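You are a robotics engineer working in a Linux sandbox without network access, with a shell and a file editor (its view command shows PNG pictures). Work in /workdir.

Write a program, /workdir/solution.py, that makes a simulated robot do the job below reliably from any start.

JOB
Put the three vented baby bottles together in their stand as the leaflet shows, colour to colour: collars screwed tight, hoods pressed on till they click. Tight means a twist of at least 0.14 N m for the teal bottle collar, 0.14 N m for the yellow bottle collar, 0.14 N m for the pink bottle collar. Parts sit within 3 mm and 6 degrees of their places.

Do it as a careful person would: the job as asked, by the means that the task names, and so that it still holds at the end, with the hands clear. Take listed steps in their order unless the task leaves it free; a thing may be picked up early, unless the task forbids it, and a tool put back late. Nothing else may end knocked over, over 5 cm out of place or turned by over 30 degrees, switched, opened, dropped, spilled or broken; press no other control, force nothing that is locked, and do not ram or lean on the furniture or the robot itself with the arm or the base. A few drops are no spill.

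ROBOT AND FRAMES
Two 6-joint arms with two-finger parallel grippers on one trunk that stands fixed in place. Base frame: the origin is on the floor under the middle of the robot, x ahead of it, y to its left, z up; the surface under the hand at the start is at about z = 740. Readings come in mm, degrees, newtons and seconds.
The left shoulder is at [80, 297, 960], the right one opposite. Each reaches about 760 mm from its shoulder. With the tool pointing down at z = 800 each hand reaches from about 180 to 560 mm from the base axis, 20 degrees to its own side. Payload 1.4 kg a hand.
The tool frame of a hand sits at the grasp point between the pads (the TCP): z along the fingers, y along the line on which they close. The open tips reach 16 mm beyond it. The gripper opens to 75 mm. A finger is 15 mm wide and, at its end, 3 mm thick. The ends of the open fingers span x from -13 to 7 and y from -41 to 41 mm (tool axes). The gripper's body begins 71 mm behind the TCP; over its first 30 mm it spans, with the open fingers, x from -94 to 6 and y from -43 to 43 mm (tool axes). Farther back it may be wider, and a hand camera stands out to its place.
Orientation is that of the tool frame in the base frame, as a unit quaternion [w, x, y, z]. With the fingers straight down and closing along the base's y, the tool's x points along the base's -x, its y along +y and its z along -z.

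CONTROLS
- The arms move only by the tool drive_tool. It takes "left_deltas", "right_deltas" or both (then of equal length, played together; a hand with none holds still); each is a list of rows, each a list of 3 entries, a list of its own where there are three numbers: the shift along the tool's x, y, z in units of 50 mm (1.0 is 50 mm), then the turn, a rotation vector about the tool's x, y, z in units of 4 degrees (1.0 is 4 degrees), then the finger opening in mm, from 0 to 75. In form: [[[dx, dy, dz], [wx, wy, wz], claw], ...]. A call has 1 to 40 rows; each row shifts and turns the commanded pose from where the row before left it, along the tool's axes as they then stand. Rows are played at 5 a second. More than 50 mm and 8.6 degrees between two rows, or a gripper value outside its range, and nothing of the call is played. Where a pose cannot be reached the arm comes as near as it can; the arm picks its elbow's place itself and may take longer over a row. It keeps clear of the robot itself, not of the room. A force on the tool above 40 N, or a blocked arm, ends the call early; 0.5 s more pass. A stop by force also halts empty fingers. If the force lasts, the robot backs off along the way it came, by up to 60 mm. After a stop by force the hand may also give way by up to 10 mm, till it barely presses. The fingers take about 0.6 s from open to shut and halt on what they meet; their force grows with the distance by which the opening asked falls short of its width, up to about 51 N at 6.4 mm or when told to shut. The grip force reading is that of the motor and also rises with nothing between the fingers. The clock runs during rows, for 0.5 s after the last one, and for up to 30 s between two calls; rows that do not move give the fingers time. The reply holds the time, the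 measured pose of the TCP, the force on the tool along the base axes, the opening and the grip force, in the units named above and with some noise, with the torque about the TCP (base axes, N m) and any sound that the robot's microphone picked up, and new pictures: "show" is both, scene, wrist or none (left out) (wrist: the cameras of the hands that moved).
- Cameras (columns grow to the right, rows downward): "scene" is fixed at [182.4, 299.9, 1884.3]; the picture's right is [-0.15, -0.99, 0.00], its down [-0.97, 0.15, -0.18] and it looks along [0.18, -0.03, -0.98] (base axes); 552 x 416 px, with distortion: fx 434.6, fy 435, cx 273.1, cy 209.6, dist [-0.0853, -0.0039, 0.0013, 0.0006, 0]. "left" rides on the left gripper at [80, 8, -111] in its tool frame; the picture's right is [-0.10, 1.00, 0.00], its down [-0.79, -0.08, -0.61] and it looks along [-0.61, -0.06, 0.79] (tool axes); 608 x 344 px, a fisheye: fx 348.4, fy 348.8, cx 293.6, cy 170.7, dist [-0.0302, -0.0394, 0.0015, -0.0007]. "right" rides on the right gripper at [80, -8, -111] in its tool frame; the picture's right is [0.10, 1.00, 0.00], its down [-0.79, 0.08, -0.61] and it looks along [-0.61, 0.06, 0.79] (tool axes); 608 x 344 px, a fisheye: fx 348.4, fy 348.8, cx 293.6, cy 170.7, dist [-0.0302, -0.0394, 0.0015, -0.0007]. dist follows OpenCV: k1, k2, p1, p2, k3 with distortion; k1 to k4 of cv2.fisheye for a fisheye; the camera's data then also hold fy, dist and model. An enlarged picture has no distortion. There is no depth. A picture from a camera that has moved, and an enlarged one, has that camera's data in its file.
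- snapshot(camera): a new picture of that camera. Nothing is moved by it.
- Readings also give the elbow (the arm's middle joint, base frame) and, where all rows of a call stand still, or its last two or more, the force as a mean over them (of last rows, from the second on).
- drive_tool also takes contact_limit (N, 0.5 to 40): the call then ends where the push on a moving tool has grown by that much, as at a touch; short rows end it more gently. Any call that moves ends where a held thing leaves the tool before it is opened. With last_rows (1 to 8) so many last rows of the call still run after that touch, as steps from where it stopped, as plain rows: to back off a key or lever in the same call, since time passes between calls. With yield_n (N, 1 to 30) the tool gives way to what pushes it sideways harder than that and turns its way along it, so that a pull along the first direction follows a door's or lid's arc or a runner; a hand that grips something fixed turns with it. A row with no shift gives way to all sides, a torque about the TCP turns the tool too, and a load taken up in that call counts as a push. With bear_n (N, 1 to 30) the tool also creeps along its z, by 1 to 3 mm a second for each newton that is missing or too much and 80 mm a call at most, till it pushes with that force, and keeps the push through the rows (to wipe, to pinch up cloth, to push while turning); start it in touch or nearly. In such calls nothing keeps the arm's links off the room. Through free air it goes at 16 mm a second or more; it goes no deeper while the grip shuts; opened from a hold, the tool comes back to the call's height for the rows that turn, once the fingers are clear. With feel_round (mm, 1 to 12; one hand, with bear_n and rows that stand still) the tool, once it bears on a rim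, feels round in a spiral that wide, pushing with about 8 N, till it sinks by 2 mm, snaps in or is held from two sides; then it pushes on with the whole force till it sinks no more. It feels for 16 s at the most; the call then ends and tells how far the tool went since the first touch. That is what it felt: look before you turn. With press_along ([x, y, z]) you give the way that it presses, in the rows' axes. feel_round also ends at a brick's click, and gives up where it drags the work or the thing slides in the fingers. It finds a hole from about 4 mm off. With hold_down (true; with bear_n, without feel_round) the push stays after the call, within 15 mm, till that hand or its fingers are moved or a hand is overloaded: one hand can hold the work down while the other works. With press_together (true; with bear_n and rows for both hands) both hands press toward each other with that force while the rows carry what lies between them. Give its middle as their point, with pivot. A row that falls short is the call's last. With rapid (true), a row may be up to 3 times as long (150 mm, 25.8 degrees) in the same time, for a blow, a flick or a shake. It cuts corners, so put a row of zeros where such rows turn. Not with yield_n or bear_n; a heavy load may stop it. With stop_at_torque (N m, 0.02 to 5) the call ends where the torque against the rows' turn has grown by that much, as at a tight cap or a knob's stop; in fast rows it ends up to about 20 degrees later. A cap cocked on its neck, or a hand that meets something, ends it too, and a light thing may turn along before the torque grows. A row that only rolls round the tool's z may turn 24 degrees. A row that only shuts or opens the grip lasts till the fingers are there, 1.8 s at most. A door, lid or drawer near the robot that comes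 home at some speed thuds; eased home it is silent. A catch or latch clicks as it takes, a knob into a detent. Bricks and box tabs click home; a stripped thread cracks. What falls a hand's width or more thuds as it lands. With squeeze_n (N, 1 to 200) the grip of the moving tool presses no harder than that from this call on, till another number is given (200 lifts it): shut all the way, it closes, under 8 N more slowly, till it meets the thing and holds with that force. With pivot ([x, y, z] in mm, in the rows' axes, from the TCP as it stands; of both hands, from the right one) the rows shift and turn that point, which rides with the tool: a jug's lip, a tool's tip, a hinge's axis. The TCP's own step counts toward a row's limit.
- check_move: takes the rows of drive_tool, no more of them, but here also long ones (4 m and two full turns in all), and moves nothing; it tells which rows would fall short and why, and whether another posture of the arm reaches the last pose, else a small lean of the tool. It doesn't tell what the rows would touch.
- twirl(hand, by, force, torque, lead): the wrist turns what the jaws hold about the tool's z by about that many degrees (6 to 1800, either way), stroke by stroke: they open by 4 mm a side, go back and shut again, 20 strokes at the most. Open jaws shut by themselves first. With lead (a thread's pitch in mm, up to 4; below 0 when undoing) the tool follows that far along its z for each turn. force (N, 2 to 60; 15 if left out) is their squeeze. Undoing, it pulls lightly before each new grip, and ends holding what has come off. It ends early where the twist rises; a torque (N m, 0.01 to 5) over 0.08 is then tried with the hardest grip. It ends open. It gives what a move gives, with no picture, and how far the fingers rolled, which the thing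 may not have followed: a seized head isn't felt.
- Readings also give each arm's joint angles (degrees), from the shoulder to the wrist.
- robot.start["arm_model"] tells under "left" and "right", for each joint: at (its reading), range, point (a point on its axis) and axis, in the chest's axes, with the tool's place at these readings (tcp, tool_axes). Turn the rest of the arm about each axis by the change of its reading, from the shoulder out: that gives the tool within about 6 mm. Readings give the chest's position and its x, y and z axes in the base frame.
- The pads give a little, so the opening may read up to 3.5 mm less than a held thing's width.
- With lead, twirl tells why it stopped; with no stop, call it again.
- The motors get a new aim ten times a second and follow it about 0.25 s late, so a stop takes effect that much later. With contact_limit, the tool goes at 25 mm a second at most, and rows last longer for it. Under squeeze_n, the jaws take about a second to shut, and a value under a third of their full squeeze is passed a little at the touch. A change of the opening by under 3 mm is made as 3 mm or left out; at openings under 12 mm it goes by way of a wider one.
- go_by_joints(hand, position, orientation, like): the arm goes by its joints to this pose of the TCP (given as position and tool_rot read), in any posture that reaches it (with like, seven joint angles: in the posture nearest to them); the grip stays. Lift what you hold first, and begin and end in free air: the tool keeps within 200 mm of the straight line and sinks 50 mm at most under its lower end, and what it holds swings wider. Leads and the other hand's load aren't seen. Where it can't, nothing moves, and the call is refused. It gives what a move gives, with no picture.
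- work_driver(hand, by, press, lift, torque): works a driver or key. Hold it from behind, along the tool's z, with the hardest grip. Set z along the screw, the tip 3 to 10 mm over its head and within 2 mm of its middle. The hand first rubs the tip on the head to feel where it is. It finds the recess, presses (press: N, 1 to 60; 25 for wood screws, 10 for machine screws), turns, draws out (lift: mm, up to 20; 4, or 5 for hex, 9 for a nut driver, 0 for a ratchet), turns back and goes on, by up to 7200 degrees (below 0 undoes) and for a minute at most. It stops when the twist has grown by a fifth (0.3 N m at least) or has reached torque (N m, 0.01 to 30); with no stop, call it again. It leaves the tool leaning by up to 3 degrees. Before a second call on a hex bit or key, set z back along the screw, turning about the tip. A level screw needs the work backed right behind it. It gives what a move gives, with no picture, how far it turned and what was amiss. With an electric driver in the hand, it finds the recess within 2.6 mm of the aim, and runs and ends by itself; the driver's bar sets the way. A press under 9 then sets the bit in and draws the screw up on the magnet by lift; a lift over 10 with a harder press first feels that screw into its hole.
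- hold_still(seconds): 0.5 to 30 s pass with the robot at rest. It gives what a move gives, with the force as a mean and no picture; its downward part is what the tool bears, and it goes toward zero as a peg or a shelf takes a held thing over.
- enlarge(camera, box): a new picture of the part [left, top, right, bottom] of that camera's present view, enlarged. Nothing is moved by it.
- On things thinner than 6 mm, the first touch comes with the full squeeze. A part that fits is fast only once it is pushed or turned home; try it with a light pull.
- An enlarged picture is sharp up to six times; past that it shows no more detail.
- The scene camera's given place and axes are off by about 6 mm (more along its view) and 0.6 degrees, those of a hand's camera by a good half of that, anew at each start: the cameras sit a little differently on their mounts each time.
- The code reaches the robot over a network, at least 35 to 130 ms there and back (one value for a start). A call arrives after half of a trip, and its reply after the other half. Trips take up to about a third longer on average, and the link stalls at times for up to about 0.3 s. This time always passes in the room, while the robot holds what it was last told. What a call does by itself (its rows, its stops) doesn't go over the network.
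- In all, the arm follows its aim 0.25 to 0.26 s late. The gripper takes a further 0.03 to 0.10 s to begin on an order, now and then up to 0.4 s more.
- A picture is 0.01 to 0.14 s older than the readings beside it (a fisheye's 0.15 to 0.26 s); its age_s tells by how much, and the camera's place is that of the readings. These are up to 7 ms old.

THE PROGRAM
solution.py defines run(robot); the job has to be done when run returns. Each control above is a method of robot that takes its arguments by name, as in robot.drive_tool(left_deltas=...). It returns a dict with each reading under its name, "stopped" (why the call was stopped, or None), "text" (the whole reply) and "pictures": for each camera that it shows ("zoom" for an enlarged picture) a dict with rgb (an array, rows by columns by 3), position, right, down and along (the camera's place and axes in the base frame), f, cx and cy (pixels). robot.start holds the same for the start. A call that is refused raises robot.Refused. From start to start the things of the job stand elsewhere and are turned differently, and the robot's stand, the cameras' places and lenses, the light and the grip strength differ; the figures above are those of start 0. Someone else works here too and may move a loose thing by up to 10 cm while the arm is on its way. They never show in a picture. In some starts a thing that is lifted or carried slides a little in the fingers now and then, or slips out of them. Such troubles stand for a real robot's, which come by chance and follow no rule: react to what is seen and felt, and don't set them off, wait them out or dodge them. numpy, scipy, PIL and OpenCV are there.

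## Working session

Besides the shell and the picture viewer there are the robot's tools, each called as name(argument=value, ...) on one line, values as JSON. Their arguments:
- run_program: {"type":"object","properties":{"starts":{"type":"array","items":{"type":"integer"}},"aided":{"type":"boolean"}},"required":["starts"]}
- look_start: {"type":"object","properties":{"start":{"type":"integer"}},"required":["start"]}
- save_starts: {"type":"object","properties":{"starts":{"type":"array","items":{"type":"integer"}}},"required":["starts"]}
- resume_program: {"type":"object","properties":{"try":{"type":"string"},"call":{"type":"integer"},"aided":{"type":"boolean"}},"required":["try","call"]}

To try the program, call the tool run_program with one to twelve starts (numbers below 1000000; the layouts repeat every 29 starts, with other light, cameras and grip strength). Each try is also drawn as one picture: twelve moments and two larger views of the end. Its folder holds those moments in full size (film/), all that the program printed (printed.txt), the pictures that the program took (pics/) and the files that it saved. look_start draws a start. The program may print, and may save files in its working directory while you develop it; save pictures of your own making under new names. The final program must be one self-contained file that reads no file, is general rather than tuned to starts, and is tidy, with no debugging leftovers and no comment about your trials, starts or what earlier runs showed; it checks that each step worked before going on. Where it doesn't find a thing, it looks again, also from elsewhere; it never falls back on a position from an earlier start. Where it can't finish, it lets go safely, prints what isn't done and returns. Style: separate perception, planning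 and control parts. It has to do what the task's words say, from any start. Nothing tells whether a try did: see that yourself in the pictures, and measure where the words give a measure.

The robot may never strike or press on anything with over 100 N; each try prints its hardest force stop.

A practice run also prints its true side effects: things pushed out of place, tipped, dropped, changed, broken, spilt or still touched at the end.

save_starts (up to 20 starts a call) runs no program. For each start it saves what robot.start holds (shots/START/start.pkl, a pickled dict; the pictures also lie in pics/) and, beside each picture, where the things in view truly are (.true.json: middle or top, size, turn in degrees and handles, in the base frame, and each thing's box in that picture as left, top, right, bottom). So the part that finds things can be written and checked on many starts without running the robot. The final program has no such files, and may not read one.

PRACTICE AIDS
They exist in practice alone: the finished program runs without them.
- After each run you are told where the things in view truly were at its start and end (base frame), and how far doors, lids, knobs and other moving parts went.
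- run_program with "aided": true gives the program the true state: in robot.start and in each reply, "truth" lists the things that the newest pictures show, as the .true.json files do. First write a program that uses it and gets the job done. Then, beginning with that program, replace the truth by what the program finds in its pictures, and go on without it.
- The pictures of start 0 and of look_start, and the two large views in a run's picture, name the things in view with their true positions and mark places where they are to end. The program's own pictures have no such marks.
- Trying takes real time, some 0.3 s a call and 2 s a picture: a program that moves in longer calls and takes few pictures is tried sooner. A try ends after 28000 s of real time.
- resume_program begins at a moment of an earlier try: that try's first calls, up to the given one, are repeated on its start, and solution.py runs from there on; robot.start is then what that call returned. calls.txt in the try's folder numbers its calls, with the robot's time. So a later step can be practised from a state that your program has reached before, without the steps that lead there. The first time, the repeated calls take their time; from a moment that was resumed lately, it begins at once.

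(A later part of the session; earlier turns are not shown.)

```bash
cd /workdir && cat src/c_finding.py src/d_atlas.py
```

```text
# ======================================================================================
# Perception, part 2: finding things by their colour and confirming them by their edges.
# ======================================================================================

COLOURS = ("teal", "yellow", "pink")
HUES = {"teal": (180, 16, 0.2), "pink": (13, 22, 0.18), "yellow": (-72, 18, 0.24)}
MATERIALS = {"bottle": "white", "capped": "white", "vent": "blue", "teat": "yellow"}
OTHER_TILTS = {"well": (), "bottle": (90, 180), "capped": (90,), "vent": (78, 180), "teat": (108,),
               "collar": (90, 180), "hood": (92, 180)}
SHOULDER = 92.0
WALL = -470.0
RACK_HEIGHT = 82.0
HANGING = RACK_HEIGHT - 66.5


def ramp(values, low, high):
    return np.clip((values - low) / (high - low), 0, 1).astype(np.float32)


class Palette:
    """How well each pixel of a view matches each material, with the blue table as the white balance."""

    def __init__(self, view):
        logs = np.log(cv2.GaussianBlur(view.rgb.astype(np.float32), (0, 0), 0.7) + 8)
        chroma, light = logs[..., 0] - logs[..., 1] + 1j * (logs[..., 2] - logs[..., 1]), logs.max(2)
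        table = (np.abs(chroma - (-0.2 + 0.13j)) < 0.16) & (light > 3.7)
        if table.mean() > 0.02:
            chroma = chroma - np.median(chroma.real[table]) - 1j * np.median(chroma.imag[table]) + (-0.2 + 0.13j)
        light = light - (np.median(light[table]) if table.mean() > 0.02 else 4.6)
        self.chroma = chroma - (0.02 - 0.07j)
        depth, lit = np.abs(self.chroma), ramp(light, -1.5, -1.1)
        self.maps = {name: self.near_hue(hue, width) * ramp(depth, 0.7 * least, 1.3 * least) * lit
                     for name, (hue, width, least) in HUES.items()}
        bluish = self.near_hue(140, 14) * lit
        self.maps["blue"] = bluish * ramp(depth + 0.15 * np.clip(light, -0.4, 0.7), 0.39, 0.47)
        self.maps["table"] = bluish * ramp(depth, 0.1, 0.18) * (1 - self.maps["blue"])
        greenish = ramp((self.chroma * np.exp(130j * DEG)).real, 0.045, 0.085)
        self.maps["green"] = greenish * ramp(-depth, -0.3, -0.22) * ramp(light, -0.4, -0.1)
        self.maps["white"] = (1 - greenish) * ramp(-depth, -0.22, -0.14) * ramp(light, -0.1, 0.25)
        self.maps["paper"] = ramp(self.chroma.real, -0.1, -0.04) * ramp(light, -0.1, 0.25)

    def near_hue(self, hue, width):
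        return ramp(-np.abs(np.angle(self.chroma * np.exp(-1j * hue * DEG))), -(width + 8) * DEG, -width * DEG)


def material(body):
    return MATERIALS.get(body.kind, body.colour)


def resting(part, xy, tilt=0.0, yaw=0.0):
    """A part at rest on the table with its middle over xy and its axis tilted toward the yaw."""
    axis, lowest = UP * np.cos(tilt) + heading(yaw) * np.sin(tilt), part.shape.corners @ [-np.sin(tilt), np.cos(tilt)]
    return part.moved(np.r_[xy - axis[:2] * part.shape.height / 2, TABLE - lowest.min()], axis)


def stands(body):
    return abs(body.axis[2]) > 0.999 and not hangs(body)


def sway_of(body):
    """By how much a part may have swung or rolled."""
    return 0 if stands(body) else 4.5 * DEG


def hangs(body):
    return body.kind == "vent" and body.axis[2] > 0.9 and body.foot[2] > TABLE + 8


def colour_share(view, body, others, image):
    """How much of a body, just inside its outline, is marked in an image; None if too little of it shows."""
    edges = Edges.of(view, body, others)
    pixels = edges.pixels - edges.across * max(1.5, 2 / view.pixel_size(body.middle()))
    pixels = pixels[edges.outline & ((edges.points - body.foot) @ body.axis < SHOULDER)]
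    return float(sample(image, pixels).mean()) if len(pixels) >= 12 else None


def has_its_colour(view, body, others):
    return (colour_share(view, body, others, view.palette().maps[material(body)]) or 0) > 0.5


def miscoloured(view, body, others):
    """Whether a coloured part plainly has one of the other colours."""
    return body.kind not in MATERIALS and any((colour_share(view, body, others, view.palette().maps[colour]) or 0) > 0.6
                                              for colour in besides(COLOURS, body.colour))


def blot_out(view, body, image):
    rings = heading(np.arange(0, 360, 20) * DEG) @ body.axes().T
    circles = [view.project(body.at(h) + (r + 1) * rings) for r, h in body.shape.corners]
    if (body.middle() - view.eye) @ view.axes[:, 2] > 40:
        for pair in zip(circles, circles[1:]):
            cv2.fillConvexPoly(image, cv2.convexHull(np.vstack(pair).round().astype(np.int32)), 0)


def band_colour(view, bottle, others):
    """The colour of the band round a bottle's shoulder, where the view shows it plainly."""
    out = heading(np.arange(0, 360, 8) * DEG) @ bottle.axes().T
    band, wall = bottle.at(76.8) + 26.3 * out, bottle.at(68) + 26.3 * out
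    plain = view.clear(view.project(band)) & (np.linalg.norm(view.project(band) - view.project(wall), axis=1) > 3)
    plain &= (unit(view.eye - band) * out).sum(1) > 0.25
    for screen in others:
        plain[plain] = ~screen.screens(band[plain], view.eye)
    if plain.sum() >= 5:
        chroma = view.palette().chroma
        tints = np.array([sample(np.dstack([chroma.real, chroma.imag]).astype(np.float32), view.project(points[plain]))
                          for points in (band, wall)])
        tint = np.median(tints[0] - tints[1], axis=0) @ [1, 1j]
        for colour in COLOURS:
            if abs(tint) > 0.12 and abs(np.angle(tint * np.exp(-1j * HUES[colour][0] * DEG))) < 28 * DEG:
                return colour
    return None


class Slab:
    """A flat rectangle, given by its middle and its two half sides."""

    def __init__(self, middle, first, second):
        self.frame = np.array([middle, first, second], float)

    def placed(self, xy, yaw):
        middle, first, second = self.frame @ rot_z(yaw).T
        return Slab(middle + [*xy, TABLE], first, second)

    def points(self, spacing):
        a, b = (np.linspace(-1, 1, int(2 * np.linalg.norm(side) / spacing) + 2) for side in self.frame[1:])
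        return np.array([(1, *pair) for pair in itertools.product(a, b)]) @ self.frame

    def coordinates(self, points):
        middle, first, second = self.frame
        return (points - middle) @ np.linalg.inv([first, second, unit(np.cross(first, second))])

    def screens(self, points, eye):
        near, far = self.coordinates(points), self.coordinates(eye)
        crossing = near + (far - near) * near[:, 2:] / (near[:, 2:] - far[2] + 1e-9)
        return (near[:, 2] * far[2] < 0) & (np.abs(crossing[:, :2]) < 1).all(1)


RACK = [Slab((0, 0, RACK_HEIGHT), (25, 0, 0), (0, 89, 0)), Slab((0, 0, 3), (39, 0, 0), (0, 90, 0)),
        Slab((0, 88, 42), (25, 0, 0), (0, 0, 40)), Slab((0, -88, 42), (25, 0, 0), (0, 0, 40))]
LEAFLET = [Slab((72, 0, 130), (72, 0, 130), (0, 210, 0)), Slab((75, 0, 2), (75, 0, 0), (0, 210, 0))]


class Plan:
    """Views redrawn as seen from above, in layers at different heights over the table."""

    CELL = 3.0
    LOW, HIGH, BORDER = np.array([135.0, -600.0]), np.array([850.0, 800.0]), 30

    def __init__(self, views):
        self.views, self.layers = views, {}
        self.maps = [{name: image.copy() for name, image in view.palette().maps.items()} for view in views]
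        steps = (np.arange(low, high, self.CELL) for low, high in zip(self.LOW, self.HIGH))
        self.cells = np.stack(np.meshgrid(*steps, indexing="ij"), -1)
        self.inner = ((self.cells > self.LOW + self.BORDER) & (self.cells < self.HIGH - self.BORDER)).all(-1)

    def layer(self, height, name=None):
        """In how many views each cell shows this material, or without a name shows at all."""
        if height not in self.layers:
            points = np.dstack([self.cells, np.full(self.cells.shape[:2], TABLE + height)])
            pixels = [view.project(points) for view in self.views]
            self.layers[height] = [(p, view.clear(p) & ((points - view.eye) @ view.axes[:, 2] > 20))
                                   for view, p in zip(self.views, pixels)]
        if (height, name) not in self.layers:
            self.layers[height, name] = sum(shown * (np.float32(1) if name is None else sample(maps[name], p))
                                            for maps, (p, shown) in zip(self.maps, self.layers[height]))
        return self.layers[height, name]

    def grid(self, radius):
        steps = np.arange(-int(radius / self.CELL), int(radius / self.CELL) + 1) * self.CELL
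        return np.stack(np.meshgrid(steps, steps, indexing="ij"), -1)

    def overlap(self, height, name, stencil):
        return cv2.filter2D(self.layer(height, name), -1, stencil.astype(np.float32), borderType=cv2.BORDER_CONSTANT)

    def likeness(self, body):
        """How much each cell looks as if this body, given with its middle over the origin, stood there."""
        grid = self.grid(np.hypot(body.shape.radius, np.hypot(*body.axis[:2]) * body.shape.height / 2) + 10)
        merit, shown, cells = 0, 0, 1e-9
        for height in range(8, 108, 10):
            inside = body.shape.contains((np.dstack([grid, np.full(grid.shape[:2], TABLE + height)]) - body.foot)
                                         @ body.axes()).astype(np.uint8)
            if inside.any():
                halo = cv2.dilate(inside, np.ones((7, 7))) - cv2.dilate(inside, np.ones((3, 3)))
                merit += self.overlap(height, material(body), inside - 0.6 * halo * (inside.sum() / halo.sum()))
                shown += self.overlap(height, None, inside)
                cells += inside.sum()
        return merit / np.maximum(shown, 0.7 * cells)

    def fixture(self, expected, ruled_out=(), near=None):
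        """The best place and yaw for patches (height, material, x, y, half depth, half width), and its merit."""
        half_width = max(patch[5] for patch in expected)
        grid, room, best = self.grid(half_width + 45), self.cells[..., 1] > WALL + half_width, (0, None, None)
        if near is not None:
            room &= np.linalg.norm(self.cells - near, axis=-1) < 50

        def share(yaw, height, name, x, y, *half):
            stencil = (np.abs(grid @ rot_z(yaw)[:2, :2] - (x, y)) < half).all(-1)
            return self.overlap(height, name, stencil) / (self.overlap(height, None, stencil) + 0.2 * stencil.sum())

        for yaw in np.arange(-40, 40.1, 2.5) * DEG:
            merit = np.prod([room] + [share(yaw, *patch) for patch in expected]
                            + [1 - 0.4 * share(yaw, *patch) for patch in ruled_out], axis=0)
            best = max(best, (merit.max(), self.cells.reshape(-1, 2)[merit.argmax()], yaw), key=lambda found: found[0])
        return best


def find_fixtures(views):
    """The slabs of the drying rack and of the leaflet on its easel."""
    plan = Plan(views)
    rack = plan.fixture([(RACK_HEIGHT, "green", 0, 0, 25, 89), (3, "green", 0, 0, 39, 90)])
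    face = [(0, "paper", 14, 0, 14, 205), (0, "table", -10, 0, 10, 205), (120, "paper", 66, 0, 20, 205)]
    ends = [patch for s in (-1, 1) for patch in ((0, "table", 16, s * 198, 14, 12), (40, "table", 30, s * 198, 14, 12),
                                                 (0, "paper", 8, s * 230, 8, 15))]
    leaflet = plan.fixture(face, ends, near=plan.fixture(face)[1])
    return [[slab.placed(*found[1:]) for slab in slabs] if found[0] > 0.05 else []
            for slabs, found in ((RACK, rack), (LEAFLET, leaflet))]


def confirm(view, guess, others):
    """Fits a guessed part to the view; returns how well its whole outline is borne out, and the part."""
    edges = Edges.of(view, guess, others)
    if edges.outline.sum() < 14:
        return 0, guess
    steps = np.arange(-6, 6.1, min(1.5, 1.5 * view.pixel_size(guess.foot)))
    shifts = np.array(list(itertools.product(steps, steps, [0])))
    moves = view.project(guess.middle() + shifts) - view.project(guess.middle())
    guess = guess.moved(guess.foot + shifts[edges.evidence(view, edges.pixels + moves[:, None]).argmax()])
    fit = Fit(view, guess, others, (4, 4, 0.5), sway_of(guess))
    return fit.quality * min(1, 0.25 + fit.shown), fit.body


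def seek(view, guess, others, turns, shifts, spread, pivot, squash=np.eye(3)):
    """The best fit of a part that may be off its guess by one of the turns (about its pivot) and one of the shifts."""
    def fitted(body):
        return Fit(view, body, others, spread, 4 * DEG, pivot=pivot, squash=squash)

    best, guesses = fitted(guess), []
    if best.quality < 0.75:
        for vector in turns:
            axis = turn(vector) @ guess.axis
            turned = guess.moved(guess.at(pivot) - pivot * axis, axis)
            edges = Edges.of(view, turned, others, 8, squash=squash)
            if len(edges) >= 10:
                merits = edges.evidence(view, view.project(edges.points + shifts[:, None]))
                guesses.append((merits.max(), turned.moved(turned.foot + shifts[merits.argmax()])))
    for _, body in sorted(guesses, key=lambda pair: -pair[0])[:4]:
        best = max(best, fitted(body), key=lambda fit: fit.quality + 0.1 * (fit is best))
    return best


def clash(a, b):
    """Whether two parts would take up the same room."""
    spans = [np.array([body.at(h) for h in np.linspace(0.2, 0.8, 4) * body.shape.height]) for body in (a, b)]
    nearest = np.linalg.norm((spans[0][:, None] - spans[1])[..., :2], axis=2).min()
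    return nearest < 0.7 * max(a.shape.radius, b.shape.radius) + 6


def overlap_in(view, a, b):
    """Whether two parts would cover much the same pixels of a view."""
    heads = [view.project(body.at(75) if body.kind == "vent" else body.middle()) for body in (a, b)]
    return np.linalg.norm(heads[0] - heads[1]) * view.pixel_size(a.foot) < max(a.shape.radius, b.shape.radius)


def has_support(body, slabs):
    """Whether a part is on the table, or else has the rack's top under its head."""
    return not hangs(body) or any(np.linalg.norm(slab.points(4) - body.at(67), axis=1).min() < 19 for slab in slabs[:1])


def likely_places(plan, part, toppled):
    """Places where a part could be at rest, upright or else toppled, the likeliest by colour first."""
    if toppled:
        models = [resting(part, (0, 0), tilt * DEG, yaw * DEG) for tilt in OTHER_TILTS[part.kind]
                  for yaw in (range(0, 360, 15) if tilt < 180 else [0])]
    else:
        models = [resting(part, (0, 0))]
        if part.kind == "vent":
            models.append(models[0].moved(models[0].foot + HANGING * UP))
    guesses = []
    for model in models:
        merit = cv2.GaussianBlur(plan.likeness(model), (0, 0), 0.7)
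        peaks = (merit == cv2.dilate(merit, np.ones((9, 9)))) & (merit > 0.25) & plan.inner
        guesses += [(m, model.moved(model.foot + [*xy, 0])) for m, xy in zip(merit[peaks], plan.cells[peaks])]
    return [guess for _, guess in sorted(guesses, key=lambda pair: -pair[0])]


def find_parts(plan, wanted, known, slabs, toppled_too=False):
    """Parts like the wanted ones that a view shows besides the known ones, with their merits."""
    view, maps, found, parts = plan.views[0], plan.maps[0], [], {}
    for body in known:
        blot_out(view, body, maps[material(body)])
    for part, toppled in itertools.product(wanted, {False, toppled_too}):
        guesses = (guess for guess in likely_places(plan, part, toppled)
                   if has_support(guess, slabs) and not any(clash(guess, body) for body in known))
        count = 36 if toppled else 6 if part.colour else 16
        fits = [confirm(view, guess, known + slabs) for guess in itertools.islice(guesses, count)]
        needs_band = toppled and material(part) == "white"
        found += [(merit, body) for merit, body in fits if not needs_band or band_colour(view, body, known + slabs)]
    for merit, body in sorted(found, key=lambda pair: -pair[0] - 0.1 * hangs(pair[1])):
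        if merit > 0.62 and not any(clash(body, other) for other in (*parts, *known)):
            if (colour_share(view, body, [*parts, *known, *slabs], maps[material(body)]) or 0) > 0.55:
                parts[body] = merit
                blot_out(view, body, maps[material(body)])
    return parts


# ======================================================================================
# Perception, part 3: one filter for the errors of arms and cameras and the parts' places.
# ======================================================================================

def besides(things, *excluded):
    return [thing for thing in things if thing not in excluded]


def register(view, bodies, screens, doubt, prior):
    """Corrects the pose of a view by the bodies in it; doubt is the angle by which they may seem off."""
    def all_edges(spacing):
        found = [Edges.of(view, body, besides(screens, body), spacing) for body in bodies]
        return Edges.joined([edges.only(edges.outline) for edges in found])

    if doubt > 0.35 * DEG:
        edges = all_edges(5)
        if len(edges) < 10:
            return
        edges = edges.only(np.unique(np.linspace(0, len(edges) - 1, 250).astype(int)))
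        best, sweep = (0, view.axes), np.arange(-20, 21) * 0.4 * DEG
        sweep = sweep[np.abs(sweep) <= 3 * doubt]
        for roll in sweep[np.abs(np.arange(len(sweep)) - len(sweep) // 2) % 4 == 0]:
            turns = np.array(list(itertools.product(sweep, sweep, [roll])))
            choices = view.axes @ Rotation.from_rotvec(turns).as_matrix()
            merits = edges.evidence(view, view.project_own((edges.points - view.eye) @ choices))
            best = max(best, (merits.max(), choices[merits.argmax()]), key=lambda choice: choice[0])
        view.axes = best[1]
    total = np.zeros(6)
    for reach in (10, 8, 6, 4, 3, 2) if doubt > 0.7 * DEG else (4, 2):
        edges = all_edges(6)
        if len(edges) < 10:
            return
        step, _ = robust_step(view.leverage(edges), *edges.match(view, reach), reach / 3, 4 * prior, -total)
        view.shift(step)
        total += step


class Atlas:
    """A Kalman filter over the scene camera's error, both arms' errors and the foot of every known part."""

    COLUMNS = {"scene": np.arange(6), "left": np.arange(6, 33), "right": np.arange(33, 60)}
    JITTER = np.diag(np.r_[np.full(3, 0.3), np.full(3, 0.1 * DEG)] ** 2)
    DRIFT = np.r_[np.array([0.03, 0.03, 0.03, 0.05, 0.05, 0.05]) * DEG, np.zeros(21)]

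    def __init__(self):
        self.models = {side: ArmModel(side) for side in SIDES}
        self.state = np.r_[np.zeros(6), ArmModel.EXPECTED, ArmModel.EXPECTED]
        self.covariance = np.diag(np.r_[7, 7, 9, np.full(3, 0.6 * DEG), ArmModel.SPREAD, ArmModel.SPREAD] ** 2)
        self.bodies = []

    def columns(self, body):
        return 60 + 3 * self.bodies.index(body) + np.arange(3)

    def add(self, body, spread=(30, 30, 0.3)):
        self.bodies.append(body)
        self.state = np.r_[self.state, body.foot]
        self.covariance = np.pad(self.covariance, (0, 3))
        self.loosen(body, spread)

    def remove(self, body):
        columns = self.columns(body)
        self.state = np.delete(self.state, columns)
        self.covariance = np.delete(np.delete(self.covariance, columns, 0), columns, 1)
        self.bodies.remove(body)

    def loosen(self, body, spread):
        columns = self.columns(body)
        self.covariance[columns, columns] += np.square(spread)

    def adopt(self, state, covariance):
        self.state, self.covariance = state, (covariance + covariance.T) / 2
        for side, model in self.models.items():
            model.errors = state[self.COLUMNS[side]]
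        for body, foot in zip(self.bodies, state[60:].reshape(-1, 3)):
            body.foot = foot.copy()

    def learn_mount(self, side, picture, gap):
        """Takes the hand camera's place on its gripper from the outline of the open fingers."""
        model, view, columns = self.models[side], View(picture), self.COLUMNS[side][ArmModel.MOUNT]
        view.eye, view.axes = model.mount()
        information = fit_mount(view, gap)
        seen = np.r_[view.eye - model.nominal_mount[0], turn_of(view.axes @ model.nominal_mount[1].T)]
        noise = 4 * np.linalg.inv(information + 1e-4 * np.eye(6)) + self.JITTER
        gain = self.covariance[:, columns] @ np.linalg.inv(self.covariance[np.ix_(columns, columns)] + noise)
        self.adopt(self.state + gain @ (seen - self.state[columns]), self.covariance - gain @ self.covariance[columns])

    def sight_lines(self, camera, bodies, state):
        """The bodies' middles in a camera's axes, and how they follow the state and the camera's pose."""
        columns = self.COLUMNS[camera.name]
        eye, axes = camera.pose(state[columns])
        nudged = [camera.pose(state[columns] + 1e-5 * e) for e in np.eye(len(columns))]
        by_errors = np.array([np.r_[e - eye, turn_of(a @ axes.T)] for e, a in nudged]).T / 1e-5
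        rays = np.array([state[self.columns(body)] + body.middle() - body.foot - eye for body in bodies])
        by_pose = np.vstack([axes.T @ np.hstack([-np.eye(3), np.cross(np.eye(3), ray)]) for ray in rays])
        by_state = np.zeros((len(by_pose), len(state)))
        by_state[:, columns] = by_pose @ by_errors
        for k, body in enumerate(bodies):
            by_state[3 * k:3 * k + 3, self.columns(body)] = axes.T
        return (rays @ axes).ravel(), by_state, by_pose, by_errors

    def landmarks(self, view):
        shown = [body for body in self.bodies if view.shows(view.project(body.middle()), -15)
                 and (body.middle() - view.eye) @ view.axes[:, 2] > 40]
        return sorted(shown, key=lambda body: np.linalg.norm(body.middle() - view.eye))

    def orient(self, view, camera, screens):
        """Finds the pose of a new view from the known parts in it."""
        columns, bodies = self.COLUMNS[camera.name], self.landmarks(view)[:12]
        if camera.name in SIDES:
            self.covariance[columns, columns] += self.DRIFT ** 2
        if bodies:
            rays, by_state, _, by_errors = self.sight_lines(camera, bodies, self.state)
            spreads = np.diag(by_state @ self.covariance @ by_state.T).reshape(-1, 3)[:, :2].mean(1)
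            doubt = np.median(np.sqrt(spreads) / np.linalg.norm(rays.reshape(-1, 3), axis=1))
            prior = by_errors @ self.covariance[np.ix_(columns, columns)] @ by_errors.T + 9 * self.JITTER
            register(view, bodies, screens, doubt, np.linalg.inv(prior))

    def learn(self, view, camera, screens, most=None, among=None):
        """Updates everything from an oriented view; returns the parts that it shows where they were thought."""
        fits = {body: Fit(view, body, besides(screens, body), sway=sway_of(body), reaches=(4, 2, 1.5))
                for body in self.landmarks(view)[:most] if among is None or body in among}
        bodies = [body for body, fit in fits.items() if fit.quality > 0.55 and fit.count >= 14]
        while bodies:
            seen = np.ravel([(fits[body].body.middle() - view.eye) @ view.axes for body in bodies])
            noise = block_diag(*(view.axes.T @ fits[body].scatter(view) @ view.axes for body in bodies))
            state = self.state
            for _ in range(2):
                rays, by_state, by_pose, _ = self.sight_lines(camera, bodies, state)
                surprise = seen - rays + by_state @ (state - self.state)
                weight = np.linalg.inv(by_state @ self.covariance @ by_state.T
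                                       + by_pose @ self.JITTER @ by_pose.T + noise)
                gain = self.covariance @ by_state.T @ weight
                state = self.state + gain @ surprise
            pulls = (weight @ surprise).reshape(-1, 3)
            oddness = [pull @ np.linalg.solve(weight[3 * k:3 * k + 3, 3 * k:3 * k + 3], pull)
                       for k, pull in enumerate(pulls)]
            if max(oddness) < 25:
                self.adopt(state, self.covariance - gain @ by_state @ self.covariance)
                break
            del bodies[int(np.argmax(oddness))]
        view.eye, view.axes = camera.pose(self.state[self.COLUMNS[camera.name]])
        return bodies


class SceneCamera:
    name = "scene"

    def __init__(self, view):
        self.eye, self.axes = view.eye, view.axes

    def pose(self, errors):
        return self.eye + errors[:3], turn(errors[3:]) @ self.axes


class HandCamera:
    def __init__(self, side, q, slack):
        self.name, self.q, self.slack, self.model = side, q, slack, ArmModel(side)

    def pose(self, errors):
        self.model.errors = errors
        return self.model.camera(self.q, self.slack)
```

```bash
cd /workdir && cat src/e_eyes.py; cat exp/trace.py; cat tmp/rev.py; cat tmp/replay.py; cat tmp/y5.py
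```

```text
# ======================================================================================
# Perception, part 4: taking pictures and keeping track of every part.
# ======================================================================================

INVENTORY = [(kind, colour) for kind in ("well", "collar", "hood") for colour in COLOURS] \
    + [(kind, None) for kind in ("bottle", "vent", "teat")] * 3

Handling = collections.namedtuple("Handling", "grip width least squeeze seat entry narrow mouth slack capture")
Handling.__doc__ = """How a part is held and where it goes.

grip, width: the height at which it is pinched and its width there; least: the narrowest gap that still holds it;
squeeze: the force on it (N); seat: the height of its foot in the stand;
entry: how far above that it is clear of what lies below; narrow: how far above that the close fit begins;
mouth: the height on the part of the rim that enters that fit;
slack: how much too high it may seem and be home (a collar may hang on the teat's bulb till it is run down);
capture: from how far aside it slips home by itself when it is let go or pressed.
"""
HANDLING = {"bottle": Handling(64.0, 52.0, 35, 25, 8.0, 24.0, 22.0, 0.0, 5.0, 0),
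            "vent": Handling(86.2, 14.0, 4, 15, 44.0, 72.0, 4.0, 68.0, 1.8, 0),
            "teat": Handling(10.5, 30.4, 16, 8, 118.0, 13.0, 2.5, 0.0, 1.8, 1.3),
            "collar": Handling(9.5, 49.0, 35, 25, 109.0, 49.0, 8.0, 0.0, 6.2, 0),
            "capped": Handling(105.5, 49.0, 35, 35, 8.0, 24.0, 22.0, 0.0, 5.0, 0),
            "hood": Handling(13.0, 50.5, 35, 30, 120.0, 38.0, 3.0, 0.0, 2.0, 2.3)}
RESTS_ON = {"bottle": None, "vent": "bottle", "teat": "vent", "collar": "teat", "capped": None, "hood": "capped"}

DOUBTED = 0.5

Sighting = collections.namedtuple("Sighting", "misfit part")


def top_of(well):
    return well.stack[-1].kind if well.stack else None


def takes(well, part):
    """Whether a part is the one that goes into a well next."""
    return part.kind != "well" and part.colour in (None, well.colour) and RESTS_ON[part.kind] == top_of(well)


def misfit(part, seat, squeezed=False):
    """How badly a part sits on its seat; under 1 is good. In the fingers it may hover a little above it."""
    how = HANDLING[part.kind]
    above, aside = (part.at(how.mouth) - seat.at(how.mouth))[2], flat_distance(part.at(how.mouth), seat.foot)
    slack = 4.2 if squeezed and aside < how.capture else how.slack
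    tilt = angle_between(part.axis, UP) / ((4.5 if squeezed else 3.8) * DEG)
    return max(above / slack, aside / (8.0 if how.narrow > 20 else 3.5), tilt)


def pinched_at(held):
    """The height at which a part, given in the tool's frame, is between the fingertips."""
    return (PINCH - held.foot) @ held.axis


def nearer_to(seen, expected, height, eye, share, most):
    """A picture tells distance poorly: a part moved along its ray by a share of the way to its expected distance."""
    ray = unit(seen.at(height) - eye)
    return seen.moved(seen.foot + ray * np.clip(share * (expected.at(height) - seen.at(height)) @ ray, -most, most))


def at_likely_distance(seen, expected, height, eye):
    """A held part, moved along its ray to agree with how it was taken, give or take a slide downward."""
    ray, off = unit(seen.at(height) - eye), seen.at(height) - expected.at(height)
    weights, trust = np.array([0.8, 0.8, 2.0]) ** -2, 1.6 ** -2
    step = -(off * weights) @ ray / ((ray * weights) @ ray + trust)
    return seen.moved(seen.foot + step * ray) if (off + step * ray) ** 2 @ weights + trust * step ** 2 < 8 else seen


class Eyes:
    """Knows what is where: the loose parts and wells (in the atlas), what the wells hold, and the fixtures."""

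    def __init__(self, robot, arms, atlas):
        self.robot, self.arms, self.atlas = robot, arms, atlas
        self.stacks = {colour: [] for colour in COLOURS}
        self.inventory = list(INVENTORY)
        self.slabs, self.merits, self.confirmed = [], {}, []

    def known(self, kind, colour=None):
        """The loose parts or wells of a kind, the surest first."""
        bodies = [body for body in self.atlas.bodies if body.kind == kind and colour in (None, body.colour)]
        return sorted(bodies, key=lambda body: -self.merits[body])

    def well(self, colour):
        return next(iter(self.known("well", colour)), None)

    def held(self):
        return [arm.held.carried(*arm.pose()) for arm in self.arms.values() if arm.held]

    def stacked(self, least_merit=0):
        return [part for well in self.known("well") if self.merits[well] > least_merit for part in well.contents()]

    def lying_on(self, well):
        """Loose parts that have come to rest askew in a well or on what it holds."""
        return [body for body in self.atlas.bodies
                if body.kind != "well" and self.merits[body] > 1 and flat_distance(body.middle(), well.foot) < 22]

    def things(self):
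        return self.atlas.bodies + self.stacked() + self.slabs

    def note(self, body, merit=1.0, spread=(30, 30, 0.3)):
        if body.kind == "well":
            body.stack = self.stacks[body.colour]
        self.atlas.add(body, spread)
        self.merits[body] = merit

    def doubt(self, bodies):
        """Has these parts count as missing, so that the next views are searched for them."""
        self.merits.update({body: DOUBTED for body in bodies if body in self.merits})

    def forget(self, body):
        if body in self.merits:
            self.atlas.remove(body)
            del self.merits[body]

    def patterns(self, entries):
        return [Body(kind, colour, np.zeros(3), stack=self.stacks[colour] if kind == "well" else ())
                for kind, colour in dict.fromkeys(entries)]

    def missing(self):
        """Patterns of the parts that haven't been seen in one place at least twice."""
        present = [body for body in self.atlas.bodies if self.merits[body] > 1]
        present += [part for stack in self.stacks.values() for part in stack] + self.held()
        return self.patterns((kind, colour) for kind, colour in self.inventory if self.inventory.count((kind, colour))
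                             > sum(body.kind == kind and colour in (None, body.colour) for body in present))

    def unite(self, colour):
        """From now on a bottle and what is screwed onto it count as one part."""
        for entry in (("bottle", None), ("vent", None), ("teat", None), ("collar", colour)):
            self.inventory.remove(entry)
        self.inventory.append(("capped", colour))
        self.stacks[colour][:] = [Body("capped", colour, self.stacks[colour][0].foot)]

    def scene_view(self):
        """The scene camera's picture of the table, put together from enlarged tiles."""
        whole = View(self.robot.start["pictures"]["scene"])
        corners = whole.project(list(itertools.product((150, 480, 820), (-550, 100, 750), (TABLE, TABLE + 120))))
        low, high = np.maximum(corners.min(0), 0), np.minimum(corners.max(0), whole.size)
        cuts = [np.linspace(a, b, int((b - a) / 220) + 2) for a, b in zip(low, high)]
        boxes = [np.clip([left - 8, top - 8, right + 8, bottom + 8], 0, np.tile(whole.size, 2))
                 for left, right in zip(cuts[0], cuts[0][1:]) for top, bottom in zip(cuts[1], cuts[1][1:])]
        view = View(mosaic([self.robot.enlarge(camera="scene", box=box.astype(int).tolist())["pictures"]["zoom"]
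                            for box in boxes]))
        return view, SceneCamera(view)

    def hand_view(self, arm, calibrate):
        picture = self.robot.snapshot(camera=arm.side)["pictures"][arm.side]
        if calibrate:
            self.atlas.learn_mount(arm.side, picture, arm.gap)
        return View(picture), HandCamera(arm.side, arm.q, arm.slack)

    def look(self, arm=None, survey=False, toppled=False):
        """Takes a picture with a hand's camera or the scene's and brings the knowledge up to date by it."""
        view, camera = self.hand_view(arm, survey) if arm else self.scene_view()
        view.eye, view.axes = camera.pose(self.atlas.state[Atlas.COLUMNS[camera.name]])
        if arm:
            hide_fingers(view, *arm.pose(), arm.gap)
        self.atlas.orient(view, camera, self.things() + self.held())
        self.confirmed = self.review(view, camera, 10 if arm and not survey else 30)
        wanted = self.patterns(self.inventory) if survey else self.missing()
        if wanted:
            self.discover(view, camera, wanted, toppled)
        if toppled:
            self.search_seats(view)
        return view

    def review(self, view, camera, most):
        """Learns from the parts that are where they were, and forgets those where the bare table shows."""
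        screens = self.things() + self.held()
        confirmed = self.atlas.learn(view, camera, screens, most)
        for body in self.atlas.landmarks(view):
            others = besides(screens, body)
            if body in confirmed and not miscoloured(view, body, others):
                self.merits[body] += 1
                if body.kind == "bottle":
                    body.colour = band_colour(view, body, others) or body.colour
            elif body in confirmed or (colour_share(view, body, others, view.palette().maps["table"]) or 0) > 0.7:
                self.forget(body)
        return [body for body in confirmed if body in self.merits]

    def discover(self, view, camera, wanted, toppled):
        """Searches a view for parts; a find takes the place of a like part that wasn't confirmed in that spot."""
        doubtful = besides(self.atlas.landmarks(view), *self.confirmed)
        known = besides(self.atlas.bodies, *doubtful) + self.stacked(DOUBTED) + self.held()
        found, new = find_parts(Plan([view]), wanted, known, self.slabs, toppled), []
        for body, merit in found.items():
            rivals = [other for other in doubtful if other in self.merits and material(other) == material(body)
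                      and overlap_in(view, body, other)]
            if self.ruled_out(body, rivals):
                continue
            if body.kind == "bottle":
                body.colour = band_colour(view, body, known + besides(found, body))
            for rival in rivals:
                self.forget(rival)
                if rival.kind == body.kind and body.colour in (None, rival.colour):
                    rival.foot, rival.axis, body = body.foot, body.axis, rival
            self.note(body, merit, (30, 30, 0.3 if stands(body) else 2))
            new.append(body)
        if any(body.kind == "well" for body in new):  # the stand has moved, so its other wells have too
            for well in [well for well in self.known("well") if self.merits[well] == DOUBTED]:
                self.forget(well)
        self.confirmed += self.atlas.learn(view, camera, self.things() + self.held(), among=new)

    def ruled_out(self, find, rivals):
        """Whether a find is at odds with what is known: in a sure part's place, or a well far from the stand."""
        far = [well for well in self.known("well") if find.kind == "well" and flat_distance(well.foot, find.foot) > 200]
        return (any(self.merits[body] > 2.5 for body in rivals + far)
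                or any(clash(find, body) for body in besides(self.atlas.bodies, *rivals)))

    def screens(self, part):
        """All things but the one that stands for this part."""
        return [thing for thing in self.things() + self.held() if not (
            isinstance(thing, Body) and thing.kind == part.kind and np.allclose(thing.foot, part.foot, atol=9))]

    def locate(self, view, guess, sway=0.0, spread=(3, 3, 2), faint=False):
        """A close measurement of a part that is about where it is thought to be, or None if it doesn't show there.

        With faint, a weak outline will do where it has the right colour within.
        """
        others = self.screens(guess)
        near, far = (Fit(view, start, others, spread, sway) for start in (guess, confirm(view, guess, others)[1]))
        fit = far if far.quality > near.quality + 0.1 else near
        needed = 0.3 if faint and has_its_colour(view, fit.body, others) else 0.5
        return fit.body if fit.quality > needed and fit.count >= 25 else None

    def relocate(self, view, part, height):
        """A part between the open fingers, moved to where the view shows its point at this height."""
        shifts = np.array(list(itertools.product(np.arange(-6, 6.1, 2), repeat=3)))
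        fit = seek(view, part, self.screens(part), [np.zeros(3)], shifts, (3, 3, 3), height)
        if fit.quality < 0.55 or fit.count < 25:
            return part
        step = nearer_to(fit.body, part, height, view.eye, 0.5, 1.5).at(height) - part.at(height)
        return part.moved(part.foot + step)

    def seat(self, view, well, part):
        """Where a part belongs in a well, going by the bottle under it where the view shows that."""
        base = well.contents()[0] if well.stack and part.kind not in ("bottle", "capped") else well
        seen = self.locate(view, base, spread=(1.5, 1.5, 1)) or base
        return part.moved(seen.at(HANDLING[part.kind].seat - (base.foot - well.foot)[2]), UP)

    def find_on_seat(self, view, seat):
        """The part that is on a seat, askew or not, or None."""
        others = self.screens(seat)
        turns = [np.zeros(3)] + [tilt * DEG * heading(k * 45 * DEG) for tilt in (9, 18) for k in range(8)]
        shifts = np.array(list(itertools.product((-4, -2, 0, 2, 4), (-4, -2, 0, 2, 4), np.arange(-4, 13, 1.5))))
        fit = seek(view, seat, others, turns, shifts, (2, 2, 3), HANDLING[seat.kind].mouth)
        needed = 0.55 if has_its_colour(view, fit.body, others) else 0.75
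        return fit.body if fit.quality > needed and fit.count >= 25 else None

    def audit(self, view, well):
        """The top part in a well as a view shows it and how badly it sits, or None if it doesn't show."""
        seat = self.seat(view, well, well.stack[-1])
        seen = self.find_on_seat(view, seat)
        if seen is None:
            return None
        seen = nearer_to(seen, seat, HANDLING[seat.kind].mouth, view.eye, 1, 2.8)
        return Sighting(misfit(seen, seat), seen)

    def collar_height(self, view, well):
        """How high over the well's foot a view shows the collar's foot; infinite if it doesn't show."""
        bottle, *_, collar = well.contents()
        bottle, collar = self.locate(view, bottle), self.locate(view, collar.moved(collar.at(-3)), 2 * DEG)
        return well.stack[0].foot[2] + (collar.foot - bottle.foot)[2] if bottle and collar else np.inf

    def search_seats(self, view):
        """Notes as loose any missing part that has dropped onto its seat."""
        for well, part in itertools.product(self.known("well"), self.missing()):
            if takes(well, part):
                seen = self.find_on_seat(view, self.seat(view, well, part))
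                if seen and not any(body.kind == seen.kind and clash(body, seen) for body in self.atlas.bodies):
< truncated lines 271-280 >
..., None] * DEG * across,
                        np.array(list(slides)) @ [part.axis, np.cross(across, part.axis)], (1, 1, 2),
                        pinched_at(held), np.eye(3) - give * np.outer(across, across))

        fit = around(arm.held)
        if fit.quality < 0.6 and arm.held is not arm.taken:
            fit = max(fit, around(arm.taken), key=lambda choice: choice.quality + 0.1 * (choice is fit))
        if fit.quality > 0.5:
            seen = at_likely_distance(fit.body, arm.taken.carried(tcp, axes), pinched_at(arm.held), view.eye)
            arm.held = seen.within(tcp, axes)
        return fit.quality > 0.33


# ---- development tracing (not part of the final program)
import pickle, time, re, traceback, os
np.set_printoptions(precision=1,suppress=True,linewidth=200)
_LOG=open('log.txt','w'); _S=dict(n=0,clock=0,truth=None,depth=0,pic=0)
def log(*a): print('#%d %.0fs'%(_S['n'],_S['clock']),' '*_S['depth'],*a,file=_LOG,flush=True)
class Logged:
    def __init__(s,robot): s.r=robot; s.start=robot.start; s.Refused=robot.Refused
    def __getattr__(s,name):
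        f=getattr(s.r,name)
        def g(**kw):
            r=f(**kw); _S['n']+=1; _S['clock']=r.get('clock',_S['clock'])
            if name=='snapshot': _S['picture']=r['pictures'][kw['camera']]
            if r.get('truth') and name!='drive_tool': _S['truth']=r['truth']
            extra=[l for l in r['text'].split('\n') if l and not re.match(r'(stops so far|clock|left_|right_|chest|taken|left joints|right joints|[\d.]+ times)',l)]
            if extra or r['stopped']: log('[%s]'%name,extra)
            return r
        return g
def tnear(p,r=40):
    return ' | '.join('%s %s t%d z%s'%(t['name'].split()[-1],np.array(t['centre']).astype(int),t['tilt'],t['foot_top_z'][0]) for t in _S['truth'] or [] if flat_distance(t['centre'],p)<r)
def overlay(view,bodies,name,scale=1.0):
    im=cv2.resize(view.rgb[...,::-1],None,fx=scale,fy=scale,interpolation=cv2.INTER_CUBIC).copy()
    for b in bodies:
        try: px=Edges.of(view,b,[o for o in bodies if o is not b]).pixels
        except Exception: continue
        for u in px: cv2.circle(im,tuple(np.round(((u+.5)*scale-.5)*16).astype(int)),9,(0,0,255),-1,cv2.LINE_AA,4)
    cv2.imwrite(name,im)
def desc(x):
    if isinstance(x,Body): return '%s@%s'%(x,x.foot)+('' if abs(x.axis[2])>.9999 else ' ax%s'%(x.axis/DEG))
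    if isinstance(x,Arm): return x.side
    if isinstance(x,Move): return 'Move(%.0f %s %s lean%.0f %s)'%(x.cost,x.side,desc(x.part),np.arctan2(-x.held.axis[0],-x.held.axis[2])/DEG,desc(x.spot) if x.spot else '')
    return '' if isinstance(x,(View,np.ndarray)) else str(x)
def wrap(cls,name,before=None,after=None,nest=False):
    f=getattr(cls,name)
    def g(self,*a,**k):
        if before: before(self,*a,**k)
        _S['depth']+=nest
        try: r=f(self,*a,**k)
        finally: _S['depth']-=nest
        if after: after(self,r,*a,**k)
        return r
    setattr(cls,name,g)
for _n in ('pick','put_down','insert','run_down','tighten','recover'): wrap(Hands,_n,lambda s,*a,_n=_n:log(_n.upper(),*map(desc,a)),nest=True)
wrap(Job,'search',lambda s:log('SEARCH',s.eyes.missing()),lambda s,r:log('searched; missing',s.eyes.missing()),True)
wrap(Job,'survey',after=lambda s,r:log('SURVEY',[(b,int(s.eyes.merits[b])) for b in s.eyes.atlas.bodies if s.eyes.merits[b]<3],'missing',s.eyes.missing(),'slabs',[x.frame[0] for x in s.eyes.slabs[::4]],'shift',[m.errors[ArmModel.SHIFT] for m in s.eyes.atlas.models.values()]))
_fits=[]
wrap(Arm,'read',after=lambda s,r,reply:setattr(s,'force',np.array(reply[s.side+'_wrist_force'])))
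wrap(Fit,'__init__',after=lambda s,r,*a,**k:_fits.append(s) or _fits.__delitem__(slice(0,-8)))
def _look(s,view,arm=None,**k):
    _S['pic']=_S['n']; _S['view']=view; overlay(view,s.atlas.landmarks(view)[:12]+s.stacked()+s.held(),'v%04d.jpg'%_S['n'])
wrap(Eyes,'look',after=_look)
def _loc(s,r,view,guess,*a,**k):
    f=_fits[-1]; _S['locs']=_S.get('locs',[])[-3:]+[(r,max(x.quality for x in _fits[-2:]))]
    if not r and f.count>24 or f.quality<.65 and f.count>24 or np.linalg.norm(f.body.foot-guess.foot)>2.5: log('locate',guess,'q%.2f n%d'%(f.quality,f.count),'d',f.body.foot-guess.foot,*(['ax',f.body.axis[:2]/DEG] if abs(f.body.axis[2])<.99999 else []),'' if r else 'FAILED')
    if not r and f.count>24: overlay(view,[f.body],'f%04d.jpg'%_S['n'],1.5)
wrap(Eyes,'locate',after=_loc)
def _rel(s,r,view,part,h):
    f=max(_fits,key=lambda f:f.quality+.1*(f is _fits[0])); ray=unit(part.at(h)-view.eye); side=unit(np.cross(UP,ray)); B=np.array([ray,side,np.cross(ray,side)])
    _S['rel']=(part.at(h),f.body.at(h),r.at(h),f.quality,ray); arm=min(s.arms.values(),key=lambda a:np.linalg.norm(a.where(PINCH)-part.at(h)))
    log('reloc',part.kind,'q%.2f n%d'%(f.quality,f.count),'ray/side/up',B@(f.body.at(h)-part.at(h)),'elbow %.0f'%(arm.q[2]/DEG),'' if r is not part else 'UNUSED')
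    if r is part: overlay(view,[f.body],'f%04d.jpg'%_S['n'],1.5)
wrap(Eyes,'relocate',lambda *a:_fits.clear(),_rel)
def _ref0(s,view,arm): _S['held']=arm.held; _fits.clear()
def _ref(s,r,view,arm):
    _S['hq']=max(f.quality for f in _fits)
    if not r: overlay(view,s.held(),'f%04d.jpg'%_S['n'],1.5)
    if len(_fits)>1 or not r or np.linalg.norm(arm.held.middle()-_S['held'].middle())>1.5: log('held q',np.array([f.quality*100 for f in _fits]).astype(int),'d',arm.held.middle()-_S['held'].middle(),'ang %.1f'%(angle_between(arm.held.axis,_S['held'].axis)/DEG),'' if r else 'FAILED')
wrap(Eyes,'refit_held',_ref0,_ref)
import sys
wrap(Eyes,'forget',lambda s,b:b in s.merits and _S['clock']>45 and sys._getframe(2).f_code.co_name!='pick' and log('FORGOT',desc(b),'in',sys._getframe(2).f_code.co_name,'merit %.1f'%s.merits[b]))
wrap(Eyes,'doubt',lambda s,b:sys._getframe(2).f_code.co_name=='inspect' and log('DOUBT',*map(desc,b)))
wrap(Eyes,'note',lambda s,b,*a:_S['clock']>45 and log('note',desc(b),a[:1]))
wrap(Arm,'settle',lambda s,*a:_S.update(n0=_S['n']),lambda s,r,spot,goal,*a:r and log('settle x%d'%(_S['n']-_S['n0']),'step mm',np.prod(s.fine_step(spot,goal),0)[Arm.FINE]))
def _tr0(s,goal,moved): _S['aim']=s.aim
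def _tr(s,r,goal,moved):
    d=_S.setdefault('drift',{}).setdefault(s.side,[np.eye(3),np.zeros(3)]); R=s.aim[1]@_S['aim'][1].T
    d[0],d[1]=R@d[0],R@(d[1]+[400,0,850]-_S['aim'][0])+s.aim[0]-[400,0,850]
    print(_S['n'],s.side,*np.round((s.q-goal)/DEG,2),*moved.astype(int),*np.round(d[1],2),*np.round(turn_of(d[0])/DEG,2),*np.round(s.q/DEG),file=_TRIM,flush=True)
_TRIM=open('trim.txt','w'); wrap(Arm,'trim',_tr0,_tr)
wrap(Hands,'close_on',lambda s,arm,part:_S.update(p0=arm.where(PINCH)),lambda s,r,arm,part:log('gap',arm.gap,'crept',arm.where(PINCH)-_S['p0']))
wrap(Eyes,'collar_height',after=lambda s,r,*a:log('collar height %.1f'%r))
wrap(Hands,'lower',after=lambda s,r,arm,well,*a:log('lowered',r[0],'F',arm.force))
def _route(s,path,arm,goal,more=()):
    tcps,axes=arm.model.tool(path); c=s.terrain(more=more).arm_cost(s.cloud(arm),path,tcps-10*UP,axes)
    if c.max()>max(c[0],c[-1],6): log('ROUTE crowded',c[0],c.max(),c[-1],'at',c.argmax())
wrap(Planner,'route',after=_route)
wrap(Hands,'check_stand',lambda s:log('CHECK_STAND'),nest=True)
wrap(Hands,'press_home',after=lambda s,r,arm:log('pressed',r))
wrap(Arm,'orbit',after=lambda s,r,centre,axis,angle,*a,**k:log('orbit %.0f'%(angle/DEG),'off',s.where(PINCH)-centre,'M %.2f'%(s.moment@axis),'F',s.force))
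KIND=dict(bottle='bottle',tube='vent',teat='teat',collar='collar',hood='hood',stand='stand')
def tfind(kind,p):
    c=[t for t in _S['truth'] or [] if KIND.get(t['name'].split()[-1])==kind and np.linalg.norm(t['centre']-p)<35]
    return min(c,key=lambda t:np.linalg.norm(t['centre']-p)) if c else None
def _sight(s,r,arm,well):
    h=arm.held.carried(*arm.pose()); view=_S['view']; out=unit((h.middle()-view.eye)*[1,1,0]); B=np.array([out,np.cross(UP,out),UP])
    e=68 if h.kind=='vent' else 0; msg=['sight',h.kind,'lean %.0f'%(np.arccos(-arm.held.axis[2])/DEG),'est',B@(h.at(e)-r.at(e)),'tilt',(B@h.axis/DEG)[:2]]
    a,b=tfind(h.kind,h.middle()),tfind('bottle',well.at(62)) if well.stack and h.kind!='bottle' else None
    if a and b:
        true=np.array(a['centre'])-b['centre']+[0,0,54+8-HANDLING[h.kind].seat-h.shape.height/2]
        msg+=['ERR',B@(h.middle()-r.middle()-true),'truetilt',a['tilt']]
        pickle.dump(dict(pic=_S['picture'],eye=view.eye,axes=view.axes,pose=arm.pose(),gap=arm.gap,kind=h.kind,before=(_S['held'].foot,_S['held'].axis),after=(arm.held.foot,arm.held.axis),well=well.foot,stack=[(x.kind,x.foot) for x in well.stack],seat=r.foot,a=a,b=b,rel=_S.get('rel'),taken=(arm.taken.foot,arm.taken.axis)),open('s%04d.pkl'%_S['n'],'wb'))
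    log(*msg,'q%.0f'%(100*_S['hq']))
wrap(Hands,'sight_seat',after=_sight)
_cs=Hands.check_seated
def _check(s,arm,well):
    try: _cs(s,arm,well)
    finally: log('truth:',tnear(well.foot))
def _fos(s,r,view,seat):
    f=max(_fits,key=lambda f:f.quality); m=HANDLING[seat.kind].mouth
    log('onseat',seat,'q%.2f n%d'%(f.quality,f.count),'d',f.body.at(m)-seat.at(m),'ax',f.body.axis[:2]/DEG,'' if r else 'FAILED')
    if not r: overlay(view,[f.body],'f%04d.jpg'%_S['n'],1.5)
wrap(Eyes,'find_on_seat',lambda *a:_fits.clear(),_fos)
Hands.check_seated=_check
_print=print
def _p(*a): log('>>>',*a); _print(*a)
class Pick(pickle.Pickler):
    def reducer_override(s,o):
        if isinstance(o,Shape): return (str,('SHAPE',))
        if type(o).__module__==Job.__module__ and not isinstance(o,type):
            return (dict,(),None,None,iter([('__cls',type(o).__name__),('__vars',[(k,[*v.items()] if k=='merits' else v) for k,v in vars(o).items() if k!='robot'])]))
        return NotImplemented
def revive(o,robot,memo):
    if id(o) in memo: return memo[id(o)]
    if isinstance(o,dict) and '__cls' in o:
        c=globals()[o['__cls']]; x=memo[id(o)]=c.__new__(c)
        for k,v in o['__vars']: v=revive(v,robot,memo); setattr(x,k,dict(v) if k=='merits' else v)
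        if c is Body: x.shape=SHAPES[x.kind]
        elif c in (Rig,Eyes): x.robot=robot
        return x
    if isinstance(o,dict): x=memo[id(o)]={}; x.update({k:revive(v,robot,memo) for k,v in o.items()}); return x
    if isinstance(o,list): x=memo[id(o)]=[]; x.extend(revive(v,robot,memo) for v in o); return x
    if type(o) is tuple: return tuple(revive(v,robot,memo) for v in o)
    return o
def _ck(s,step):
    Pick(open('ck%04d.pkl'%_S['n'],'wb')).dump(s); log('== advance',step,'cpu %.0f'%time.process_time())
    if step==STOP_AT or _S['n']>1150: raise KeyboardInterrupt
wrap(Job,'advance',_ck)
RESUME=STOP_AT=None
if os.path.exists('/workdir/exp/options.py'): exec(open('/workdir/exp/options.py').read())
def run(robot):
    global print
    robot=Logged(robot); job=Job(robot)
    if RESUME:
        raw=pickle.load(open(RESUME,'rb')); job=revive(raw,robot,{}); Job.survey=lambda s:None; vars(job.rig).setdefault('thudded',False); _S['n']=int(RESUME[-8:-4])
        robot.start=pickle.load(open(os.path.dirname(RESUME)+'/start.pkl','rb'))
    pickle.dump(dict(pictures=dict(scene=robot.start['pictures']['scene'])),open('start.pkl','wb'))
    print=lambda *a,**k: _print(*a,**k) if k else _p(*a)
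    for phase in (job.carry_out,job.stand_back):
        try: phase()
        except (Setback,robot.Refused) as trouble: print('Stopping:',trouble)
        except KeyboardInterrupt: break
        except Exception: print(traceback.format_exc()[-900:]); break
    job.report()
exec(open('/workdir/tmp/off.py').read())
exec(compile(open('/workdir/src/h_job.py').read(),'h_job','exec'))
np.set_printoptions(precision=1,suppress=True,linewidth=200)
_t=open('/workdir/exp/trace.py').read(); exec(_t[_t.index('def revive'):_t.index('def _ck')])
def load(p): return revive(pickle.load(open('/workdir/runs/'+p+'.pkl','rb')),None,{})
def topmap(job,name,extra=()):
    im=np.full((900,1500,3),255,np.uint8)
    px=lambda p:(int(800-p[1]),int(950-p[0]))
    for s in job.eyes.slabs:
        for p in s.points(6): cv2.circle(im,px(p),1,(0,int(min(255,(p[2]-740))),0),-1)
    for b in job.eyes.atlas.bodies:
        for p in b.points(5): cv2.circle(im,px(p),1,(200,0,0),-1)
    for pts in extra:
        for p in pts: cv2.circle(im,px(p),1,(0,0,255),-1)
    cv2.imwrite(name,im)
exec(open('/workdir/tmp/rev.py').read())
import json,re
from PIL import Image
def pic(f):
    d=json.load(open(f[:-4]+'.json')); d['rgb']=np.array(Image.open(f).convert('RGB')); return d
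def quat(q): return Rotation.from_quat([*q[1:],q[0]]).as_matrix()
class RArm:
    held=None; gap=75.
    def __init__(s,side,model): s.side,s.model,s.q,s.slack=side,model,PARKED[side],np.zeros(6)
    def pose(s): return s.model.tool(s.q,s.slack)
class Replay:
    def __init__(s,run):
        s.i=int(run.split('start')[1]); s.start=pickle.load(open(f'/workdir/shots/{s.i%29}/start.pkl','rb'))
        s.files=[f for f in sorted(glob.glob(f'/workdir/runs/{run}/pics/*.png'),key=lambda f:int(f.split('/')[-1].split('_')[0])) if '/000_' not in f]; s.k=0
        s.mount={}
        for side in SIDES:
            p=s.start['pictures'][side]; R=quat(s.start[side+'_tool_rot']); v=View(p)
            s.mount[side]=((v.eye-s.start[side+'_position'])@R,R.T@v.axes)
    def enlarge(s,**k): s.k+=1; return dict(pictures=dict(zoom=pic(s.files[s.k-1])))
    def snapshot(s,camera): s.k+=1; return dict(pictures={camera:pic(s.files[s.k-1])})
    def next_arm(s,arms):
        f=s.files[s.k]; side=f.split('_')[-1][:-4]
        if side=='zoom': return None
        v=View(pic(f)); R=v.axes@s.mount[side][1].T; arms[side].q=inverse(side,v.eye-R@s.mount[side][0],R); return arms[side]
def truth(i):
    T={}
    for c in ('scene','left','right'):
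        for t in json.load(open(f'/workdir/shots/{i}/pics/000_{c}.true.json'))['things']: T[(t['name'],tuple(t['centre']))]=t
    return list(T.values())
def resurvey(run,n=9,hook=None):
    R=Replay(run); at=Atlas(); arms={s:RArm(s,at.models[s]) for s in SIDES}; E=Eyes(R,arms,at)
    views=[E.look(survey=True)]; E.slabs=sum(find_fixtures(views),[])
    if hook: hook(E,views[-1])
    for k in range(n):
        views.append(E.look(R.next_arm(arms),survey=True))
        if hook: hook(E,views[-1])
    return E,views,R
exec(open('/workdir/tmp/rev.py').read())
def dm(m): return 'cost %.1f %s %s@%s lean %.0f spot %s'%(m.cost,m.side,m.part,m.part.foot,np.arctan2(-m.held.axis[0],-m.held.axis[2])/DEG,(m.spot.foot,m.spot.axis) if m.spot else None)
def plan(ck,kind,colour,wellcolour,fix=None):
    job=load(ck); P=job.planner; E=job.eyes; t0=time.time()
    part=E.known(kind,colour)[0]; well=E.well(wellcolour)
    if fix: fix(E,part)
    seat=Body(kind,colour,well.at(HANDLING[kind].seat))
    print(ck,dm(P.best_move([(part,seat,0)])[0]),'%.1fs'%(time.time()-t0))
print(len(WRIST_POINTS))
plan('045_start181/ck0638','teat',None,'pink',lambda E,p:E.forget(E.known('teat')[1]))
plan('045_start181/ck0474','collar','pink','pink')
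plan('045_start181/ck0565','collar','pink','pink')
plan('045_start269/ck0131','bottle','teal','teal')
plan('045_start395/ck0294','collar','pink','pink')
```

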